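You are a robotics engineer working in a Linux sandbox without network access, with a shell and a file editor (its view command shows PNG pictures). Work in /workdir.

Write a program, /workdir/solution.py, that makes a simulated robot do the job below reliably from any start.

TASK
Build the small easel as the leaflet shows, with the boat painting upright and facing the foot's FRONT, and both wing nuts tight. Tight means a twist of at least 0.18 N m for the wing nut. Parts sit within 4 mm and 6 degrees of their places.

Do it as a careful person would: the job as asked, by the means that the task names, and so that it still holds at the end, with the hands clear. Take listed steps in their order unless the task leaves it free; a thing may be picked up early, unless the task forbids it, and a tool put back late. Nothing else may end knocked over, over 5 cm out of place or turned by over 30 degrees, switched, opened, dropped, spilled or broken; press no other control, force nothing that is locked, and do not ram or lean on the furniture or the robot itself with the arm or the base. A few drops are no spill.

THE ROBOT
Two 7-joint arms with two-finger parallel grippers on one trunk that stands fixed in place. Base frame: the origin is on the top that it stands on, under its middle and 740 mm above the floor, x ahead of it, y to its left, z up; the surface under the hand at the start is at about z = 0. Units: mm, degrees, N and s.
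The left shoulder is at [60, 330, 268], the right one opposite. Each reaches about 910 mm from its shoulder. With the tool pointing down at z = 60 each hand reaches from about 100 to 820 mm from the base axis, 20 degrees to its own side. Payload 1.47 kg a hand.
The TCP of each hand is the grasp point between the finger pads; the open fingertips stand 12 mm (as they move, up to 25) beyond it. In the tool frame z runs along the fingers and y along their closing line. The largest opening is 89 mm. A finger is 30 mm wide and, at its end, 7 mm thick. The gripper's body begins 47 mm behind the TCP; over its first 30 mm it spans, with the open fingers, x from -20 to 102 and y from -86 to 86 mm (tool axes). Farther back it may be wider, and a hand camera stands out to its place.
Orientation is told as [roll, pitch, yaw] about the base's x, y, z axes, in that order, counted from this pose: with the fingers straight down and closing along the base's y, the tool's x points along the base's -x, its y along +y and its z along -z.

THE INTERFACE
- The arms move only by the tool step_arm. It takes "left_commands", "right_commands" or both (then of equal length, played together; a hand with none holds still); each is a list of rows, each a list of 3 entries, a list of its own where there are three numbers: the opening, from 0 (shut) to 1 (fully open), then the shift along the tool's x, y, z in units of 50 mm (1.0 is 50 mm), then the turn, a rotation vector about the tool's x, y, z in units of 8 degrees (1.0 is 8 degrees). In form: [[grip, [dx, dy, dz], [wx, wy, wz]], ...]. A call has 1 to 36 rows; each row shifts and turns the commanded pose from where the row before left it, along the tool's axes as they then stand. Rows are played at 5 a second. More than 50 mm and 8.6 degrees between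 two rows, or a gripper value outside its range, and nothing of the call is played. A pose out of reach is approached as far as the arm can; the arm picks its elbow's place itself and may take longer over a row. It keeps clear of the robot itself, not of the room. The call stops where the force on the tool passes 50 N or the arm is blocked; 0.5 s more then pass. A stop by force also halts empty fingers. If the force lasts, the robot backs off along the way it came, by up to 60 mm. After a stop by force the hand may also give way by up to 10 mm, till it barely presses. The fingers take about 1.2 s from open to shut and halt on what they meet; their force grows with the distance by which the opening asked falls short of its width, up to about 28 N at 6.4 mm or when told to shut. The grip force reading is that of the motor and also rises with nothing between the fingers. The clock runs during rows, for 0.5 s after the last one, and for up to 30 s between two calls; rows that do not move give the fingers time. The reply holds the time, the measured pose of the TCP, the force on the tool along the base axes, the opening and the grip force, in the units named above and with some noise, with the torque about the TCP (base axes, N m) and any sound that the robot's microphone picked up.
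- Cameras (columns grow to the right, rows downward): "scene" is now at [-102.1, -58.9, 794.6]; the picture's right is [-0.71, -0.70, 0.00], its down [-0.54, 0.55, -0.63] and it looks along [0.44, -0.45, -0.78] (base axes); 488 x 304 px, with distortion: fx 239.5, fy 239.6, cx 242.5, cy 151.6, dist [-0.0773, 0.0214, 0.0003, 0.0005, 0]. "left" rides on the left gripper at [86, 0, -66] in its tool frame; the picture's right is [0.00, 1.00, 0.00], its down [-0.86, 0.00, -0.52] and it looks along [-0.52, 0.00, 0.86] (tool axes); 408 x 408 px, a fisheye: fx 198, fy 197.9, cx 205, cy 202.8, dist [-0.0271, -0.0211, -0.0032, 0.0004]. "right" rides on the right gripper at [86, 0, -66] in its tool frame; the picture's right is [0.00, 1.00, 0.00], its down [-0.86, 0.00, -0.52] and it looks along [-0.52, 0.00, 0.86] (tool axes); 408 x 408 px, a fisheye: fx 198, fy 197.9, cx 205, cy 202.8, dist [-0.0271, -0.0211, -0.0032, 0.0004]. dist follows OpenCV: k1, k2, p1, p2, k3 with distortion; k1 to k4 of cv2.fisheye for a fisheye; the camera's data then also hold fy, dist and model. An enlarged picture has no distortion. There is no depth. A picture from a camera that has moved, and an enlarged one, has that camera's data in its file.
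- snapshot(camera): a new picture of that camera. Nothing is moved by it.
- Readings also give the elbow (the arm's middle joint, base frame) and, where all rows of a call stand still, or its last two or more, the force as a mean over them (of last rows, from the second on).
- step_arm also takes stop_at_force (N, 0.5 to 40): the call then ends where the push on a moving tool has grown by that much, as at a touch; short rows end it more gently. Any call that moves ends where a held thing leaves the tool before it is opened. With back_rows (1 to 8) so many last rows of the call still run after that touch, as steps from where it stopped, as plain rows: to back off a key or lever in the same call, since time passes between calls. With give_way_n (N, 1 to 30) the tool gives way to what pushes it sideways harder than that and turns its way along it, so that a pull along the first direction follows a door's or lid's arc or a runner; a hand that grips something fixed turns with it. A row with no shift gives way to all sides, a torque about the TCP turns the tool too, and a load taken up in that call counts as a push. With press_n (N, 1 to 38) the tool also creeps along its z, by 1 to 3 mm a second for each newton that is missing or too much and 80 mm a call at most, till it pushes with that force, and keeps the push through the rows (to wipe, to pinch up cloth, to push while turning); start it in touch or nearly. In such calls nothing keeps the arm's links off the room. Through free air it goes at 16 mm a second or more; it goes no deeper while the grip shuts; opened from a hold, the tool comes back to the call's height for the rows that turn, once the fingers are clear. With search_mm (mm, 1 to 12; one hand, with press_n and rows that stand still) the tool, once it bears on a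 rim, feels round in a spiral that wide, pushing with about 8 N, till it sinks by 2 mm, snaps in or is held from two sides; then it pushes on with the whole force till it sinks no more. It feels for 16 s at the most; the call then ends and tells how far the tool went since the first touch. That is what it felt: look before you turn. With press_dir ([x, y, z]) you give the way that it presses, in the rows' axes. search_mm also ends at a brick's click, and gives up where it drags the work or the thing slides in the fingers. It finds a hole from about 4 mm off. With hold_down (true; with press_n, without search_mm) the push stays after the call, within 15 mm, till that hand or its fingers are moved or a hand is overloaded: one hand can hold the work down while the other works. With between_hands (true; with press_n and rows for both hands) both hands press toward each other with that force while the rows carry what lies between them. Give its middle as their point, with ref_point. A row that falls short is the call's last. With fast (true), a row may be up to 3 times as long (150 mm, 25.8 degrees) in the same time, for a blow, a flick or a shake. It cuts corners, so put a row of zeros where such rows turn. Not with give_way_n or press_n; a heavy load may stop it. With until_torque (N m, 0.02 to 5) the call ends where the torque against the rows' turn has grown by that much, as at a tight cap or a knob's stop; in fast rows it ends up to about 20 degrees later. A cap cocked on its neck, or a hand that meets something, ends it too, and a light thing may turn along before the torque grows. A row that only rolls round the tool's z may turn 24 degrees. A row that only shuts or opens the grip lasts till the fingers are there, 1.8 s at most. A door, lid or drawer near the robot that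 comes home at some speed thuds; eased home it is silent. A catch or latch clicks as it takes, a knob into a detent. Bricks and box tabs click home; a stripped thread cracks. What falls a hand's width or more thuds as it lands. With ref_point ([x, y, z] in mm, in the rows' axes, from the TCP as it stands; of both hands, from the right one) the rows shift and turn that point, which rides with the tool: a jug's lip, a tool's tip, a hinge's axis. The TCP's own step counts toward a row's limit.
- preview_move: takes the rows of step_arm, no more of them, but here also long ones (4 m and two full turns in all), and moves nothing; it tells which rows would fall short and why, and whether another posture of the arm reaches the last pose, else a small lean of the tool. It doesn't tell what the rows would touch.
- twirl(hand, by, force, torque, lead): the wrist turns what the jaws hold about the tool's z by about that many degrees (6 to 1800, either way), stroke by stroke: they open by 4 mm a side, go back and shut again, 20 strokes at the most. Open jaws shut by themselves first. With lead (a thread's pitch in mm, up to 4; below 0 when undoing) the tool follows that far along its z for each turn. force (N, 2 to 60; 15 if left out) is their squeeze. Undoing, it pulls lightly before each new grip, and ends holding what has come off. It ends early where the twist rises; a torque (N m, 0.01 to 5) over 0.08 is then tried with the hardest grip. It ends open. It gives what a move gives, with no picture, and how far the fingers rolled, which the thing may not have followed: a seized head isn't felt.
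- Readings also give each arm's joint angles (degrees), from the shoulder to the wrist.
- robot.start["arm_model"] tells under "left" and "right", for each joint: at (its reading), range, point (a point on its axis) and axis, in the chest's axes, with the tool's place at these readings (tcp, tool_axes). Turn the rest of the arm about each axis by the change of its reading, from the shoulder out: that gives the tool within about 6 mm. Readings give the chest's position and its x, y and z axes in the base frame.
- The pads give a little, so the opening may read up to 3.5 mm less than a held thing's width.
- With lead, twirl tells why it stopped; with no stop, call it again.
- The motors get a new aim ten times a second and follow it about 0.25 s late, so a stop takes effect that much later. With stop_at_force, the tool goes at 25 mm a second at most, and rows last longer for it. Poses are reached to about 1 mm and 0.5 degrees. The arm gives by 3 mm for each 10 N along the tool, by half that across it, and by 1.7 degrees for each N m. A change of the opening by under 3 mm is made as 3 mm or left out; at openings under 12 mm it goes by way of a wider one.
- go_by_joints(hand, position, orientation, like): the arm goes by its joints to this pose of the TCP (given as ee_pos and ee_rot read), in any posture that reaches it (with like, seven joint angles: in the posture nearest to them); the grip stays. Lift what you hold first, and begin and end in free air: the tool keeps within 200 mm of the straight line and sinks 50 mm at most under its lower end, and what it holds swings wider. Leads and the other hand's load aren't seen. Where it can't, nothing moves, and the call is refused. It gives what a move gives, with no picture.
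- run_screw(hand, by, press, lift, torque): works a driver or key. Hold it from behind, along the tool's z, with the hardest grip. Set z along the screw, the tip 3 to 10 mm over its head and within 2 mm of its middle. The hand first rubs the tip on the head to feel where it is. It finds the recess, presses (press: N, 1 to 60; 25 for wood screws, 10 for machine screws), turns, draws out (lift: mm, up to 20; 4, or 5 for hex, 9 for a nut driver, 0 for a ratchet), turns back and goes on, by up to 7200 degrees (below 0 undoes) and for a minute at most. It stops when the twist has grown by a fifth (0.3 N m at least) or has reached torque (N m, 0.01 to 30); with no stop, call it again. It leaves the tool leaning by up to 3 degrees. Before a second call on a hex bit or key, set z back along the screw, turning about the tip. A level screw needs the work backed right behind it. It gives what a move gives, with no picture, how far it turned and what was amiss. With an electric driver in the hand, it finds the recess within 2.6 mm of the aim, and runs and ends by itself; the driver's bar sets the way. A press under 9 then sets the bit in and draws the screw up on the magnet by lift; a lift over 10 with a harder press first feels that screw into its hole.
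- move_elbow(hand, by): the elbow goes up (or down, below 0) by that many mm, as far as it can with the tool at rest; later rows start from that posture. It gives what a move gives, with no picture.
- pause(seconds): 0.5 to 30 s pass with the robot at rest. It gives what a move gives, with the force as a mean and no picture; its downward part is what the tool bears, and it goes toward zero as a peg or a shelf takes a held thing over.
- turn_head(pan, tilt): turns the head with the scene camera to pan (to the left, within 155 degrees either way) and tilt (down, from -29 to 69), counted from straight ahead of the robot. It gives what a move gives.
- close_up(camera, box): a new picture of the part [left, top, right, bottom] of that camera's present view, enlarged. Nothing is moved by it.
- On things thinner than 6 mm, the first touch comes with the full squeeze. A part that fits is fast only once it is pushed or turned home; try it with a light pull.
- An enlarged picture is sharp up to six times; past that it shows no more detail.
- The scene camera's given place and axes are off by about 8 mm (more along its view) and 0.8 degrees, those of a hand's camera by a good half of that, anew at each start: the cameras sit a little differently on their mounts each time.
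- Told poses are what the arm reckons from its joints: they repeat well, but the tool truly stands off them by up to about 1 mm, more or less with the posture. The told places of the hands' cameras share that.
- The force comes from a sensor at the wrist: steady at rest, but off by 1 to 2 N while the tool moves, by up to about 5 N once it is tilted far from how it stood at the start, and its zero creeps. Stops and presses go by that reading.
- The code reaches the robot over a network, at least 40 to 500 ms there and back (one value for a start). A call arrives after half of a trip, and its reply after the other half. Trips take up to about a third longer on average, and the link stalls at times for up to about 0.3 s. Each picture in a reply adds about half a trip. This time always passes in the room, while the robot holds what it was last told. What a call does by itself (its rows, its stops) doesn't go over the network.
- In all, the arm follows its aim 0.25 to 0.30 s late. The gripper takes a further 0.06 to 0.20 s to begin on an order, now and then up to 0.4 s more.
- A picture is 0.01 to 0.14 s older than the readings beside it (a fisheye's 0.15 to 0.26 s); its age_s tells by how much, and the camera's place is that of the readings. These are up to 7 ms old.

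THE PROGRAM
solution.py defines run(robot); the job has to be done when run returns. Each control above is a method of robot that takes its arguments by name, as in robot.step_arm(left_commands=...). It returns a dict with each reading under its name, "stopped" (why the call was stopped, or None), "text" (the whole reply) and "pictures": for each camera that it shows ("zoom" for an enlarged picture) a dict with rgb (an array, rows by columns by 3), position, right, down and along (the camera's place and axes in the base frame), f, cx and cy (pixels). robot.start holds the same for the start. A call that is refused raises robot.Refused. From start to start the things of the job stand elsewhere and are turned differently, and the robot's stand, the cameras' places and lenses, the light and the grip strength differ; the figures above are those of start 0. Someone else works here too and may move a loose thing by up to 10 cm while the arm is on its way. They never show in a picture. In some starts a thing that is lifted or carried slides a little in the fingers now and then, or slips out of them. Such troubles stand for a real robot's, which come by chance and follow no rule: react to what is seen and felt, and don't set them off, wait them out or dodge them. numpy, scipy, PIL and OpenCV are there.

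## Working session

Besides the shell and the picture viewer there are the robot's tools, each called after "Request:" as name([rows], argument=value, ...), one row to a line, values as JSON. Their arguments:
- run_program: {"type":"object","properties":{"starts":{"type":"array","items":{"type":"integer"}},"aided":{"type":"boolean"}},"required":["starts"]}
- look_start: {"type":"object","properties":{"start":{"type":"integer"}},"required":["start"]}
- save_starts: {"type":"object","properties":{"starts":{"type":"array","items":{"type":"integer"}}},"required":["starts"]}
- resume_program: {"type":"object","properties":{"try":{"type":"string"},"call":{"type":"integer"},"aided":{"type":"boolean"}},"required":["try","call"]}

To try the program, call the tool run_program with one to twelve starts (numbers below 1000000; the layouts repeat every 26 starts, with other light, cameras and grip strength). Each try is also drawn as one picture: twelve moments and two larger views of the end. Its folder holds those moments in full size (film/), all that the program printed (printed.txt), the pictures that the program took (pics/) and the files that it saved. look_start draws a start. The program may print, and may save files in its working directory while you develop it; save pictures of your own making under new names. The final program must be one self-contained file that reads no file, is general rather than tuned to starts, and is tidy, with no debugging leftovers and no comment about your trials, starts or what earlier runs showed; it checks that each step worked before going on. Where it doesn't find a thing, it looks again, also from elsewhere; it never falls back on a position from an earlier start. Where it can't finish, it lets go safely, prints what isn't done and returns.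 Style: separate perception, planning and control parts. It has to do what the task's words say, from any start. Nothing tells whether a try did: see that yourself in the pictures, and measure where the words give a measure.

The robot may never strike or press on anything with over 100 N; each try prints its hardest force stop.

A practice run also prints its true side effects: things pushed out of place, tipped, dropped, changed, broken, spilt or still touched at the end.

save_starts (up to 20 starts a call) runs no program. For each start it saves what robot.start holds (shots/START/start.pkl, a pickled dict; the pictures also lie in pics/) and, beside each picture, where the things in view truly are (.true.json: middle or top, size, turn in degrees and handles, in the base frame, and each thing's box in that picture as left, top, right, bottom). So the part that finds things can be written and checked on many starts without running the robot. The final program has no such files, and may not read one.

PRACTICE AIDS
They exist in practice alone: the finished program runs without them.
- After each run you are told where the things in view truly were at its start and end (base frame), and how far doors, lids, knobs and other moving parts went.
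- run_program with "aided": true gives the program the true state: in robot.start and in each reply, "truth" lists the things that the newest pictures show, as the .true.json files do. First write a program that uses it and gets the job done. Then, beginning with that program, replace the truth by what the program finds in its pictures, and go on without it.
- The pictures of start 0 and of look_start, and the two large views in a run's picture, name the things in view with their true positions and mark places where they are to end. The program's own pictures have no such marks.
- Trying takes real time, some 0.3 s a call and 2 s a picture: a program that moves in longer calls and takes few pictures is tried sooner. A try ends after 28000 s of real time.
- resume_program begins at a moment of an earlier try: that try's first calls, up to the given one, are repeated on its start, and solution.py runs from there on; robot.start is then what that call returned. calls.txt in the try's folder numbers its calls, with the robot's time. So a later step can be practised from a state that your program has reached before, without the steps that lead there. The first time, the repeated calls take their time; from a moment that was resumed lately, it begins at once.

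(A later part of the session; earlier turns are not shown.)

```bash
cd /workdir/dev; ls; cat build.py; wc -l src/*; ls /workdir; ls /workdir/runs 2>/dev/null | tail -5
```

```text
aid.py
base.py
build.py
d2.py
d3.py
d4.py
dims.py
ed.py
kin0.py
lay.png
layouts.py
lib.py
lib0.py
m.png
m2.png
models0.py
mont.py
o.png
o2.py
ortho.py
pre.py
rec.out
rep.py
src
t.py
t1.py
t2.py
tb.py
tc.py
td.py
tf.py
tflip.py
tgap.py
tk.py
tl.py
tl2.py
tm.py
tp.py
tplan.new
tplan.out
tplan.py
tq.py
tr.py
ts.py
tw.py
util.py
x1.py
x10.py
x2.py
x3.py
x4.py
x5.py
x6.py
x7.py
x8.py
x9.py
import sys,glob,re
# build.py [extra files...]: dev build;  build.py final: without DEV lines
final=sys.argv[1:]==['final']
s=''.join(open(f).read() for f in sorted(glob.glob('/workdir/dev/src/*.py')))
if final: s=''.join(l for l in s.splitlines(True) if not l.rstrip().endswith('# DEV'))
else:
    s+=open('/workdir/dev/aid.py').read()
    if '@' in sys.argv:
        import pickle,base64
        i=sys.argv.index('@'); run,call=sys.argv[i+1],int(sys.argv[i+2]); del sys.argv[i:]
        f=open(glob.glob(f'/workdir/runs/{run}*/ck.pkl')[0],'rb'); best=None
        while f.peek(1):
            c,d=pickle.load(f)
            if c<=call: best=(c,d)
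        print('checkpoint',best[0]); s+='RESUME=%r\n'%base64.b64encode(pickle.dumps((call,best[1]))).decode()
    for f in sys.argv[1:]: s+='\n'+open('/workdir/dev/'+f).read()
open('/workdir/solution.py','w').write(s); compile(s,'s','exec'); print(len(s.splitlines()),'lines')
   106 src/a_geometry.py
   188 src/b_shapes.py
   354 src/c_catalogue.py
   258 src/d_vision.py
   322 src/e_search.py
   109 src/f_kinematics.py
   569 src/g_planning.py
   145 src/h_control.py
   273 src/i_worker.py
   172 src/i_worker2.py
   326 src/j_job.py
  2822 total
dev
lst.py
pics
runs
shots
solution.py
start0
069_start202
070_start202
071_start181
072_start198
073_start181
```

```bash
cd /workdir/dev; nproc; (timeout 3000 python tplan.py > tplan.out2 2>&1 &) ; cat src/a_geometry.py src/b_shapes.py
```

```text
2
"""Build the small easel from its loose parts, in the order of its leaflet.

Perception  The right hand's camera looks over the table. The things are found on a map made of its
            pictures, and their poses come from fitting their edges in enlarged pictures.
Planning    Grasps, postures and free ways are chosen among boxes that stand for the things and the
            robot. The steps are rehearsed in thought, so that what lies awkwardly is moved first.
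Control     The right arm takes each part, looks at its seat, lowers it by touch and checks it. The left
            arm stays parked unless a part has to be rolled over. After a setback the hands are freed,
            the table is looked over again, and the work goes on from what is seen.
"""

import contextlib
import functools
import itertools
import warnings
from dataclasses import dataclass, field, replace

import cv2
import numpy as np
from scipy.optimize import least_squares, linprog
from scipy.sparse.csgraph import dijkstra
from scipy.spatial import ConvexHull
from scipy.spatial.transform import Rotation

warnings.filterwarnings('ignore', 'Gimbal lock')    # any of the angles that give the same orientation will do

# ======================================================================================
# Geometry. Poses are 4 x 4 matrices; lengths are in mm and angles in degrees.
# ======================================================================================

X, Y, Z = np.eye(3)
TOOL_DOWN = np.diag([-1.0, 1.0, -1.0])


def unit(v):
    v = np.asarray(v, float)
    return v / (np.linalg.norm(v, axis=-1, keepdims=True) + 1e-12)


def pose(place=(0, 0, 0), axes=None):
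    T = np.eye(4)
    T[:3, 3] = place
    if axes is not None:
        T[:3, :3] = axes
    return T


def shift(x=0.0, y=0.0, z=0.0):
    return pose((x, y, z))


def turn(axis, degrees=1.0):
    return pose(axes=Rotation.from_rotvec(np.asarray(axis, float) * degrees, degrees=True).as_matrix())


def inverse(T):
    return pose(-T[:3, :3].T @ T[:3, 3], T[:3, :3].T)


def apply(T, points):
    return np.asarray(points, float) @ T[:3, :3].T + T[:3, 3]


def rotation_vector(T):
    return Rotation.from_matrix(T[:3, :3]).as_rotvec(degrees=True)


def twist_pose(twist):
    """The pose for a small motion given as three shifts and a rotation vector."""
    return pose(twist[:3], turn(twist[3:])[:3, :3])


def pose_twist(T):
    return np.r_[T[:3, 3], rotation_vector(T)]


def apart(A, B):
    """The distance and the angle between two poses."""
    return np.linalg.norm(A[:3, 3] - B[:3, 3]), np.linalg.norm(rotation_vector(inverse(A) @ B))


def between(A, B, share):
    place = A[:3, 3] + share * (B[:3, 3] - A[:3, 3])
    return pose(place, (A @ turn(rotation_vector(inverse(A) @ B), share))[:3, :3])


def bearing(v):
    return np.degrees(np.arctan2(v[1], v[0]))


def box(x0, x1, y0, y1, z0, z1):
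    return np.array([sorted((x0, x1)), sorted((y0, y1)), sorted((z0, z1))], float)


def box_corners(b):
    return np.array(list(itertools.product(*b)))


def both_sides(*boxes):
    """The boxes and their mirror images about x = 0."""
    return list(boxes) + [box(*-b[0], *b[1], *b[2]) for b in boxes]


def ring(radius, z, x=0.0, y=0.0, count=16):
    a = np.arange(count) * 2 * np.pi / count
    return np.c_[x + radius * np.cos(a), y + radius * np.sin(a), np.full(count, z)]


# ======================================================================================
# Shapes: what the things look like and how much room they take
# ======================================================================================

@dataclass
class Boxes:
    """Rounded boxes, each with a frame, half sizes and a radius by which it is swollen."""

    frames: np.ndarray
    halves: np.ndarray
    radii: np.ndarray

    @classmethod
    def of(cls, boxes, frame=np.eye(4), radius=0.0):
        boxes = np.reshape(boxes, (-1, 3, 2))
        frames = np.reshape([frame @ pose(middle) for middle in boxes.mean(2)], (-1, 4, 4))
        return cls(frames, (boxes[..., 1] - boxes[..., 0]) / 2, np.full(len(boxes), float(radius)))

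    def __add__(self, other):
        return Boxes(*(np.concatenate(pair) for pair in zip(vars(self).values(), vars(other).values())))

    def __getitem__(self, rows):
        return Boxes(*(values[rows] for values in vars(self).values()))

    def at(self, poses, swell=0.0):
        """A copy of the boxes at each of the poses."""
        poses = np.reshape(poses, (-1, 1, 4, 4))
        return Boxes((poses @ self.frames).reshape(-1, 4, 4), np.tile(self.halves, (len(poses), 1)),
                     np.tile(self.radii + swell, len(poses)))

    def gaps(self, other, horizon=40.0):
        """For each box the least distance to any of the others, by the test of separating axes."""
        offsets = self.frames[:, None, :3, 3] - other.frames[:, :3, 3]
        offsets = np.einsum('mnk,nkj->mnj', offsets, other.frames[:, :3, :3])
        rough = np.linalg.norm(np.maximum(np.abs(offsets) - other.halves, 0), axis=2) - other.radii
        mine, theirs = np.nonzero(rough < horizon + (np.linalg.norm(self.halves, axis=1) + self.radii)[:, None])
        a, b, t = other.halves[theirs], self.halves[mine], offsets[mine, theirs]
        R = other.frames[theirs, :3, :3].transpose(0, 2, 1) @ self.frames[mine, :3, :3]
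        size = np.abs(R)
        by_first = np.abs(t) - a - np.einsum('kij,kj->ki', size, b)
        by_second = np.abs(np.einsum('ki,kij->kj', t, R)) - b - np.einsum('ki,kij->kj', a, size)
        u, v = [1, 2, 0], [2, 0, 1]
        by_edges = (np.abs(t[:, v, None] * R[:, u] - t[:, u, None] * R[:, v])
                    - a[:, u, None] * size[:, v] - a[:, v, None] * size[:, u]
                    - b[:, None, u] * size[:, :, v] - b[:, None, v] * size[:, :, u])
        by_edges = np.where(size < 0.999, by_edges / np.sqrt(np.maximum(1 - R * R, 1e-6)), -np.inf)
        found = np.c_[by_first, by_second, by_edges.reshape(-1, 9)].max(1) - self.radii[mine] - other.radii[theirs]
        least = np.full(len(self.radii), horizon)
        np.minimum.at(least, mine, found)
        return least


def capsules(starts, ends, radii):
    along = unit(ends - starts)
    across = unit(np.cross(along, [0.3, 0.5, 0.81]))
    frames = np.tile(np.eye(4), (len(starts), 1, 1))
    frames[:, :3] = np.stack([across, np.cross(along, across), along, (starts + ends) / 2], -1)
    return Boxes(frames, np.outer(np.linalg.norm(ends - starts, axis=1) / 2, Z), np.zeros(len(starts)) + radii)


class Shape:
    """Convex solids, with points along their edges for matching against pictures.

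    A row of `edges` holds a point, its tangent, the normals of the two faces that meet
    there, its kind, and whether it is of a warm colour, as `warm` stood when it was added.
    """

    RIDGE, GROOVE, ROUND, PRINT = range(4)

    def __init__(self, spacing=2.5, warm=True):
        self.spacing, self.warm = spacing, warm
        self.edges = np.zeros((0, 14))
        self.solids = []
        self.planes = []
        self.boxes = Boxes.of([])

    @classmethod
    def of(cls, boxes):
        shape = cls()
        for frame, half in zip(boxes.frames, boxes.halves + boxes.radii[:, None]):
            shape.add_solid(box_corners(np.c_[-half, half]), frame)
        return shape

    def add_solid(self, corners, frame=np.eye(4)):
        self.boxes += Boxes.of(np.c_[np.min(corners, 0), np.max(corners, 0)], frame)
        corners = apply(frame, corners)
        self.solids.append(corners)
        self.planes.append(np.unique(ConvexHull(corners).equations.round(5), axis=0))
        return self

    def add_line(self, a, b, first, second, kind=RIDGE):
        a, b = np.asarray(a, float), np.asarray(b, float)
        length = np.linalg.norm(b - a)
        count = int(np.clip(length / self.spacing, min(length / 1.5, 6), 45))
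        if length > 2.5:
            inset = min(1.5, length / 4) / length
            points = a + np.linspace(inset, 1 - inset, count)[:, None] * (b - a)
            rest = np.r_[unit(b - a), unit(first), unit(second), kind, self.warm and kind != self.PRINT]
            self.edges = np.vstack([self.edges, np.c_[points, np.tile(rest, (count, 1))]])
        return self

    def add_blocks(self, blocks, holes=()):
        """The union of the boxes in `blocks`, less the boxes in `holes`."""
        cuts = [np.unique([b[k] for b in list(blocks) + list(holes)]) for k in range(3)]
        middles = np.stack(np.meshgrid(*[(c[1:] + c[:-1]) / 2 for c in cuts], indexing='ij'), -1)

        def within(boxes):
            return sum(((middles > b[:, 0]) & (middles < b[:, 1])).all(-1) for b in boxes) > 0

        filled = np.pad(within(blocks) & ~np.bool_(within(holes)), 1)
        for k in range(3):
            i, j = (k + 1) % 3, (k + 2) % 3
            cells = filled.transpose(i, j, k)
            for a, b in itertools.product(range(len(cuts[i])), range(len(cuts[j]))):
                around = [tuple(cells[a:a + 2, b:b + 2, c + 1].ravel()) for c in range(len(cuts[k]) - 1)]
                for quarters, run in itertools.groupby(enumerate(around), key=lambda item: item[1]):
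                    if sum(quarters) % 2:
                        run = [c for c, _ in run]
                        ridge = sum(quarters) == 1
                        odd = quarters.index(ridge)
                        sign = 1 if ridge else -1
                        ends = np.zeros((2, 3))
                        ends[:, i], ends[:, j], ends[:, k] = cuts[i][a], cuts[j][b], cuts[k][[run[0], run[-1] + 1]]
                        self.add_line(*ends, np.eye(3)[i] * sign * (1 - odd // 2 * 2),
                                      np.eye(3)[j] * sign * (1 - odd % 2 * 2), self.RIDGE if ridge else self.GROOVE)
        for b in blocks:
            self.add_solid(box_corners(b))
        return self

    def add_circle(self, radius, z, facing, outward=1, x=0.0, y=0.0):
        """The rim where a level face (facing up: 1, down: -1) meets a round wall."""
        count = int(np.clip(radius * 5, 16, 48))
        radial = ring(1, 0, count=count)
        rows = np.c_[ring(radius, z, x, y, count), np.cross(Z, radial), np.tile(Z * facing, (count, 1)),
                     radial * outward, np.tile([self.RIDGE, self.warm], (count, 1))]
        self.edges = np.vstack([self.edges, rows])
        return self

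    def add_cylinder(self, radius, z0, z1, rims=(-1, 1)):
        sides = ring(1, 0, count=24)
        half = turn(Z, 7.5)
        for side in sides:
            self.add_line(side * radius + Z * z0, side * radius + Z * z1,
                          apply(half, side), apply(inverse(half), side), self.ROUND)
        for facing in rims:
            self.add_circle(radius, z1 if facing > 0 else z0, facing)
        return self.add_solid(np.vstack([ring(radius, z, count=12) for z in (z0, z1)]))

    def add_hull(self, corners):
        hull = ConvexHull(corners)
        normals = hull.equations[:, :3]
        for face, neighbours in enumerate(hull.neighbors):
            for k, other in enumerate(neighbours):
                if other > face and normals[face] @ normals[other] < 0.99:
                    self.add_line(*hull.points[np.delete(hull.simplices[face], k)], normals[face], normals[other])
        return self.add_solid(corners)

    def add_print(self, corners, normal):
        for a, b in zip(corners, np.roll(corners, -1, 0)):
            self.add_line(a, b, normal, normal, self.PRINT)
        return self

    def drop_edges(self, unwanted):
        self.edges = self.edges[~unwanted(*self.edges[:, :3].T)]
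        return self

    @property
    def corners(self):
        return np.vstack(self.solids)

    @property
    def middle(self):
        return (self.corners.min(0) + self.corners.max(0)) / 2

    def hides(self, points, eye):
        """Which of the points lie behind a solid as seen from the eye (all in the shape's frame)."""
        hidden = np.zeros(len(points), bool)
        rays = eye - points
        for planes in self.planes:
            height = points @ planes[:, :3].T + planes[:, 3] + 0.15
            rate = rays @ planes[:, :3].T
            crossing = -height / np.where(np.abs(rate) < 1e-9, 1e-9, rate)
            enter = np.where(rate < -1e-9, crossing, 0).max(1)
            leave = np.where(rate > -1e-9, crossing, 1).min(1)
            hidden |= enter < leave
        return hidden
```

```bash
cd /workdir/dev; cat src/c_catalogue.py
```

```text
# ======================================================================================
# The catalogue. A part's frame is that of the built easel: x right, y back, z up.
# ======================================================================================

CAMERA = pose((86, 0, -66), np.c_[Y, unit([-0.8565, 0, -0.5162]), unit([-0.5162, 0, 0.8565])])
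WIDEST = 88.8


def fingertip_depth(opening):
    """How far the fingertips stand beyond the TCP; they swing on links 55 mm long."""
    return np.sqrt(55 ** 2 - (opening / 2 - 8.9) ** 2) - 30


@functools.lru_cache(maxsize=None)
def hand_shape(opening):
    tip, pad = fingertip_depth(opening), opening / 2
    hand = Shape()
    for side in (1, -1):
        hand.add_solid(box_corners(box(-16, 16, side * pad, side * (pad + 7), tip - 48, tip)))
        hand.add_solid(box_corners(box(-16, 16, side * pad, side * (pad + 13), tip - 48, tip - 12)))
        hand.add_solid(box_corners(box(-16, 16, side * (pad + 4), side * (pad + 19), tip - 54, tip - 36)))
        hand.add_solid(box_corners(box(-8, 8, side * (pad + 10), side * (56 + 0.35 * opening), -85, tip - 45)))
    return hand.add_solid(box_corners(box(-26, 26, -54, 54, -80, -44)))


@functools.lru_cache(maxsize=None)
def hand_boxes(opening):
    """The room that the fingers, the gripper's body, its camera and the wrist take."""
    body = [box(-35, 35, -54, 54, -180, -80), box(-62, -35, -18, 18, -120, -78),
            box(70, 106, -14, 14, -100, -58), box(30, 80, -4.5, 4.5, -126, -80)]
    return hand_shape(opening).boxes + Boxes.of(body) + Boxes.of([box(-10, 10, -10, 10, -270, -200)], radius=34)


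@dataclass
class Grasp:
    """The tool's pose in the part's frame, the part's width between the pads, and how poor a hold it is."""

    tool: np.ndarray
    width: float
    cost: float
    closes: bool = True


def pinches(points, across, width, leans, depths, cost=0.0, asides=(0,)):
    """Grasps that close along `across` on each point, the better ones first in each list.

    The tool points down, but for its lean about the closing line, which raises the camera.
    The fingertips end a depth beyond the point, and their middle lies aside of it.
    """
    grasps = []
    for (a, point), (b, lean), (c, depth), (d, aside), side in itertools.product(
            *map(enumerate, (points, leans, depths, asides)), (1, -1)):
        closing = side * unit(across)
        down = -Z if abs(closing[2]) < 0.5 else Y
        tool = pose(point, np.c_[np.cross(closing, down), closing, down]) @ turn(Y, lean)
        grasps.append(Grasp(tool @ shift(x=aside, z=depth - fingertip_depth(width)), width, cost + a + b + c + d))
    return grasps


def by_a_corner(x, y, z, width, lean, corner, cost):
    """Grasps that close along x and lean toward y or -y.

    The fingertips' lower corner (1) or upper corner (-1) lies at the point.
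    """
    return [grasp for side, sense in itertools.product((1, -1), (1, -1))
            for grasp in pinches([(x, side * y, z)], X, width, [sense * lean], [0], cost, [16 * sense * corner])
            if grasp.tool[1, 2] * side > 0]


def along_x(offsets, y, z):
    return [(x, y, z) for x in offsets]


@dataclass(eq=False)
class Kind:
    """A kind of thing."""

    name: str
    shape: Shape
    rests: list = field(default_factory=lambda: [np.eye(4)])    # turns in which it can lie, the usual one first
    twins: list = field(default_factory=lambda: [np.eye(4)])    # turns that leave it the same
    places: list = field(default_factory=list)                  # its poses in the foot's frame
    grasps: list = field(default_factory=list)                  # for building it in
    carries: list = field(default_factory=list)                 # further grasps, for moving it on the table
    pulls: list = field(default_factory=list)                   # grasps and hooks for pulling it over the table
    rolled: list = field(default_factory=list)                  # grasps across a long part that lies the wrong way up
    ends: list = field(default_factory=list)                    # grasps on its ends, for the hand that rolls it over
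    flips: list = field(default_factory=list)                   # turns that leave all but its ribs the same
    travel: float = 0.0                                         # how far above its place it is free of the easel
    stand_off: float = 0.0                                      # how far in front of that it waits
    play: tuple = (0.6, 0.6)                                    # how widely to feel for its place, along tool x and y

    @property
    def least_support(self):
        """How much of its outline must show; more of a thing of wood than of a pale or shiny one."""
        return 0.7 if self in WOODEN else 0.55

    def waiting(self, target):
        """The pose in which it waits before it is lowered to the target."""
        return shift(z=self.travel + 22) @ target @ shift(y=-self.stand_off)

    def resting(self, x, y, yaw, rest=0):
        """The pose in which it lies on the table with its middle over (x, y)."""
        turned = turn(Z, yaw) @ self.rests[rest] @ pose(-self.shape.middle)
        return shift(x, y, -self.lowest(turned)) @ turned

    def likeness(self, rest):
        """In how many turns about the vertical it is the same, in this rest."""
        up = self.rests[rest][2, :3]
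        return sum(np.allclose(up @ twin[:3, :3], up) for twin in self.twins)

    def next_rest(self, T):
        """For a small part that is righted step by step, the rest that comes after this pose."""
        nearer = [rest for rest, turned in enumerate(self.rests) if turned[2, 2] > T[2, 2] + 0.3]
        return min(nearer, key=lambda rest: round(self.rests[rest][2, 2], 1), default=0)

    def either_way(self, T):
        """This pose, and those that would look all but the same."""
        return [T] + [T @ flip for flip in self.flips]

    def lowest(self, T):
        return apply(T, self.shape.corners)[:, 2].min()

    def level(self, T):
        """The pose in which it lies flat, if this one is all but that; else this one."""
        up = max(((rest @ twin)[2, :3] for rest in self.rests for twin in self.twins), key=lambda axis: axis @ T[2, :3])
        middle, axis = pose(apply(T, self.shape.middle)), np.cross(T[:3, :3] @ up, Z)
        flat = middle @ turn(unit(axis), np.degrees(np.arcsin(min(np.linalg.norm(axis), 1)))) @ inverse(middle) @ T
        return flat if np.abs(apply(flat - T, self.shape.corners)).max() < 3 else T


HALF_TURN = [np.eye(4), turn(Z, 180)]
ON_FACE, ON_BACK, UPSIDE_DOWN = turn(X, 90), turn(X, -90), turn(X, 180)
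SPAN, UPRIGHT_Y = 70, -5
IN_HOLDER = 8               # how high the painting stands in its holder
PITCH, THREAD = 1.0, 5.0    # how far a wing nut sinks in a turn, and in all
LEANS = (0, 15, -15, 30, -30)


def rollable(kind):
    """Give a long part, which lies along x in all its rests, the grasps for rolling it over."""
    size = np.ptp(kind.shape.corners, axis=0)
    for rest in range(1, len(kind.rests)):
        lying = kind.resting(0, 0, 0, rest)
        width = np.ptp(apply(lying, kind.shape.corners)[:, 1])
        across = pinches(along_x((0, 25, -25), 0, 0), Y, width, LEANS, (-2.5, -7, -11))
        across += pinches(along_x(np.array([0.35, -0.35]) * size.max(), 0, 0), Y, width, (30, -30), (-4, -9, -14), 9)
        kind.rolled += [replace(grasp, tool=twin @ inverse(lying) @ grasp.tool)
                        for grasp in across for twin in kind.twins]
    for inward in np.outer((1, -1), np.eye(3)[size.argmax()]):
        tips = pose(kind.shape.middle - inward * (size.max() / 2 - 40), np.c_[np.cross(Y, inward), Y, inward])
        kind.ends.append(Grasp(tips @ shift(z=-fingertip_depth(size[1])), size[1], 0))
    return kind


def make_foot():
    shape = Shape().add_blocks(
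        both_sides(box(54, 86, -85, 85, 0, 28), box(54, 86, -45, -21, 28, 44)) + [box(-54, 54, -70.5, -45, 7, 28)],
        both_sides(box(61.8, 78.2, -12.2, 2.2, 6, 28), box(54, 86, 46.5, 63.5, 15.5, 28)))
    shape.add_print(np.array([[-30, -67, 28], [30, -67, 28], [30, -49, 28], [-30, -49, 28]]), Z)
    by_an_end = [grasp for x, lean in itertools.product((-SPAN, SPAN), (5, 20, 35))
                 for grasp in by_a_corner(x, -73.5, 4 + 32 * np.sin(np.radians(lean)), 32, lean, -1, lean / 20)]
    return Kind('foot', shape, pulls=by_an_end)


def make_rail():
    shape = Shape().add_blocks([box(-86, 86, -8, 8, 12, 26), box(-53.5, 53.5, -8, 8, 0, 12)])
    return Kind('back rail', shape, [np.eye(4), ON_FACE, UPSIDE_DOWN], HALF_TURN, [shift(0, 55, 3.5)],
                pinches(along_x((0, 20, -20), 0, 14), Y, 16, LEANS, (10, 5, 0)),
                pinches(along_x((45, -45, 70, -70), 0, 18), Y, 16, LEANS, (8,), 4), travel=28, play=(0.3, 0.45))


def make_upright():
    shape = Shape().add_blocks([box(-14, 14, -7, 7, 22, 38)])
    shape.add_hull(np.vstack([box_corners(box(-8, 8, -7, 7, 1.5, 22)), box_corners(box(-6.6, 6.6, -5.6, 5.6, 0, 1))]))
    shape.add_hull(np.vstack([box_corners(box(-10, 10, -7, 7, 38, 210.5)), box_corners(box(-7, 7, -4, 4, 211, 214))]))
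    shape.drop_edges(lambda x, y, z: np.isin(z, (22, 38)) & (np.abs(x) < 10) & (np.abs(y) < 7))
    shape.warm = False
    shape.add_cylinder(3, 214, 237, rims=(1,)).add_circle(2.05, 238, 1)

    def by_the_shaft(leans):
        points = [(0, 0, z) for z in (100, 120, 80, 140, 160)]
        depths = (5 - 16 * np.abs(np.cos(np.radians(leans)))) / np.abs(np.sin(np.radians(leans)))
        return [grasp for cost, (lean, depth) in enumerate(zip(leans, depths))
                for grasp in pinches(points, X, 20, [lean], [depth], cost)]

    rests = [turn(Y, 90) @ turn(Z, -90), turn(Y, 90)]
    return Kind('upright', shape, rests, HALF_TURN, [shift(x, UPRIGHT_Y, 6) for x in (-SPAN, SPAN)],
                by_the_shaft((-55, -45, -65, -75, -90)), by_the_shaft((-90, 90, 110, -110, 70)), travel=22)


def make_ledge():
    shape = Shape().add_blocks([box(-135, 135, -27, 27, 0, 12)], both_sides(box(59.3, 80.7, 5.3, 20.7, 0, 12)))
    lip = box(-85, 85, -19.5, -13.5, 12, 18), box(-85, 85, -17, -16, 19, 21)
    shape.add_hull(np.vstack([box_corners(part) for part in lip]))
    for x in (-113, 113):
        shape.add_circle(15.5, 12, 1, -1, x, -3).add_circle(15.5, 0, -1, -1, x, -3)

    def across(offsets, leans):
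        return [grasp for x, lean in itertools.product(offsets, leans)
                for grasp in pinches(along_x((x, -x), 0, 6), Y, 54, [lean], [4 - abs(lean) / 3.6],
                                     x / 40 + abs(lean) / 15)]

    hooks = [replace(grasp, closes=False) for x, lean in itertools.product((0, 25, -25, 50, -50), (30, 42, 54))
             for grasp in by_a_corner(x, 32 + 9 * np.tan(np.radians(lean)), 3, 66, lean, 1, lean / 20 + abs(x) / 25)]
    astride = pinches([(0, 0, 6)], Y, 54, (0,), (4.5,), asides=(17,))
    return Kind('ledge', shape, [shift(), UPSIDE_DOWN, ON_FACE, ON_BACK], places=[shift(0, -18, 44)],
                grasps=astride + pinches([(0, -16.5, 12.6)], Y, 6, (0,), (0,), 9),
                carries=across((0, 25), LEANS), pulls=hooks + across((60, 110), LEANS),
                flips=[shift(z=12) @ turn(Y, 180)], travel=200)


def make_painting():
    shape = Shape(warm=False).add_blocks([box(-80, 80, -8, 8, 0, 120)])
    grasps = pinches(along_x((0, 15, -15, 30, -30), 0, 110), Y, 16, (0, -10, 10, -20, 20, -30, 30), (12, 6))
    return Kind('painting', shape, [np.eye(4), ON_BACK, ON_FACE], places=[shift(0, -21.5, 56)], grasps=grasps,
                travel=12, stand_off=28, play=(0.2, 0.9))


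def make_clamp():
    shape = Shape().add_blocks([box(-95, 95, -23, 23, 8, 22), box(-40, 40, -21, -17, 0, 8), box(-40, 40, 2, 6, 0, 8)],
                               both_sides(box(59.3, 80.7, 1.3, 16.7, 8, 22)))
    return Kind('canvas clamp', shape, [shift(), UPSIDE_DOWN, ON_FACE, ON_BACK], places=[shift(0, -14, 168)],
                grasps=pinches(along_x((0, 15, -15), 0, 15), Y, 46, LEANS, (10, 5)),
                carries=pinches(along_x((45, -45, 75, -75), 0, 15), Y, 46, LEANS, (7,), 4),
                flips=[shift(z=30) @ turn(Y, 180)], travel=76)


def make_head_rail():
    shape = Shape().add_blocks([box(-92, 92, -12, 12, 0, 12)])
    for x in (-SPAN, SPAN):
        shape.add_circle(4, 12, 1, -1, x).add_circle(4, 0, -1, -1, x)
    return Kind('head rail', shape, [np.eye(4), ON_FACE], HALF_TURN, [shift(0, UPRIGHT_Y, 221)],
                pinches(along_x((0, 20, -20), 0, 6), Y, 24, LEANS, (4.5, 0, -4)),
                pinches(along_x((45, -45, 75, -75), 0, 6), Y, 24, LEANS, (4.5, 0), 4), travel=24)


def make_nut():
    shape = Shape(1.2).add_cylinder(8.5, 0, 10).add_circle(3.1, 10, 1, -1).add_circle(3.1, 0, -1, -1)
    wing = [(6.5, 10.2), (8, 3), (12, 3.1), (18.9, 13.3), (18.3, 21), (12.2, 21)]
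    for side in (1, -1):
        shape.add_hull([(side * x, y, z) for x, z in wing for y in (-2, 2)])
    rests = [np.eye(4), ON_FACE, ON_FACE @ turn(Z, 20.5), ON_FACE @ turn(Z, -20.5), turn(X, 120.6), UPSIDE_DOWN]
    nut = Kind('wing nut', shape, rests, HALF_TURN, [shift(x, UPRIGHT_Y, 238.5) for x in (-SPAN, SPAN)],
               pinches([(0, 0, 11.7)], Y, 4, (0,), (0,)), travel=6)
    for lying in (nut.resting(0, 0, 0, rest) for rest in range(1, len(rests))):
        asides = (0,) if lying[2, 2] > -0.4 else (10, -10)
        by_the_tips = pinches([(0, apply(lying, 17 * Z)[1], 1)], X, 37.3, (0,), (0,), asides=asides)
        nut.carries += [replace(grasp, tool=twin @ inverse(lying) @ grasp.tool)
                        for grasp in by_the_tips for twin in HALF_TURN]
    return nut


def make_cup():
    shape = Shape(warm=False).add_cylinder(18.5, 14, 32).add_circle(16, 32, 1, -1)
    shape.add_cylinder(15, 1.3, 14, rims=()).add_cylinder(13.8, 0, 1.3, rims=(-1,))
    rounds = [turn(Z, angle) for angle in range(0, 360, 20)]

    def all_round(z, leans, depths):
        return sum((pinches([(0, 0, z)], apply(T, Y), 37, leans, depths) for T in rounds[:9]), [])

    return Kind('dipper cup', shape, [shift(), ON_FACE, UPSIDE_DOWN], rounds, [shift(x, -21, 42) for x in (-113, 113)],
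                all_round(24, (-30, -40, -20, 30, 40, 55), (2, -2)),
                all_round(24, (0,), (10,)) + all_round(17.5, (135, -135), (2,)), travel=14)


def holder_shape(loaded):
    cheeks = [box(-60, 60, 9.5, 20, 7, 29), box(-60, 60, -20, -9.5, 7, 29)]
    shape = Shape().add_blocks([box(-60, 60, -30, 30, 0, 7)] + cheeks)
    shape.warm = False
    return shape.add_blocks([box(-80, 80, -8, 8, IN_HOLDER, IN_HOLDER + 120)]) if loaded else shape


BOARD = shift(0, -96.5, 2) @ turn(X, -30)
LEAFLET_LINES = {286: [(-197, -11)], 250: [], 213: [(-195, -115), (-93, -12), (33, 67), (128, 176)], 178: [],
                 125: [(-169, -133), (-69, -31), (33, 67), (133, 167)], 93: [], 36: [(-171, -132), (-52, 0), (70, 180)]}


def make_leaflet():
    shape = Shape(warm=False).add_solid(box_corners(box(-210, 210, 0, 110, 0, 160)), BOARD)
    shape.add_solid(box_corners(box(-210, 210, 0, 45, 160, 305)), BOARD)
    return Kind('leaflet', shape.add_solid(box_corners(box(-210, 210, 0, 97, 0, 100))))


RAIL, UPRIGHT, LEDGE = rollable(make_rail()), rollable(make_upright()), rollable(make_ledge())
CLAMP, HEAD_RAIL = rollable(make_clamp()), rollable(make_head_rail())
FOOT, PAINTING, NUT, CUP, LEAFLET = make_foot(), make_painting(), make_nut(), make_cup(), make_leaflet()
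HOLDER, LOADED_HOLDER = Kind('holder', holder_shape(False), twins=HALF_TURN), holder_shape(True)
LEAFLET_STEPS = [RAIL, UPRIGHT, UPRIGHT, LEDGE, PAINTING, CLAMP, HEAD_RAIL, NUT, NUT, CUP, CUP]
INVENTORY = [LEAFLET, FOOT, HOLDER] + LEAFLET_STEPS
WOODEN = (FOOT, LEDGE, CLAMP, UPRIGHT, HEAD_RAIL, RAIL)
ROUGH = 10.0    # the doubt, in mm, about a thing that has only been glimpsed


@dataclass(eq=False)
class Thing:
    """A thing as last seen; `doubt` is how many mm its pose may be off, `place` where it was built in."""

    kind: Kind
    pose: np.ndarray
    doubt: float = 1.0
    place: np.ndarray = None

    @property
    def middle(self):
        return apply(self.pose, self.kind.shape.middle)

    @property
    def corners(self):
        return apply(self.pose, self.kind.shape.corners)


class Scene(list):
    """The things on the table."""

    def of_kind(self, kind):
        return [thing for thing in self if thing.kind is kind]

    def loose(self, kind):
        return [thing for thing in self.of_kind(kind) if thing.place is None]

    def built(self, kind):
        return [thing for thing in self.of_kind(kind) if thing.place is not None]

    @property
    def foot(self):
        return self.of_kind(FOOT)[0]

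    def free_places(self, kind):
        return [place for place in kind.places if not any(thing.place is place for thing in self)]

    def steps_left(self):
        return [kind for kind in dict.fromkeys(LEAFLET_STEPS) for _ in self.free_places(kind)]

    def missing(self):
        return [kind for kind in dict.fromkeys(INVENTORY) if len(self.of_kind(kind)) < INVENTORY.count(kind)]

    def with_riders(self, thing):
        """The thing and whatever moves along with it."""
        return [other for other in self if other is thing or (thing.kind is FOOT and other.place is not None)]

    def move(self, thing, T):
        motion = T @ inverse(thing.pose)
        for other in self.with_riders(thing):
            other.pose = motion @ other.pose

    def copy(self):
        return Scene(replace(thing) for thing in self)

    def around(self, *things):
        """The (shape, pose) pairs of all but these things."""
        return [(other.kind.shape, other.pose) for other in self if other not in things]
```

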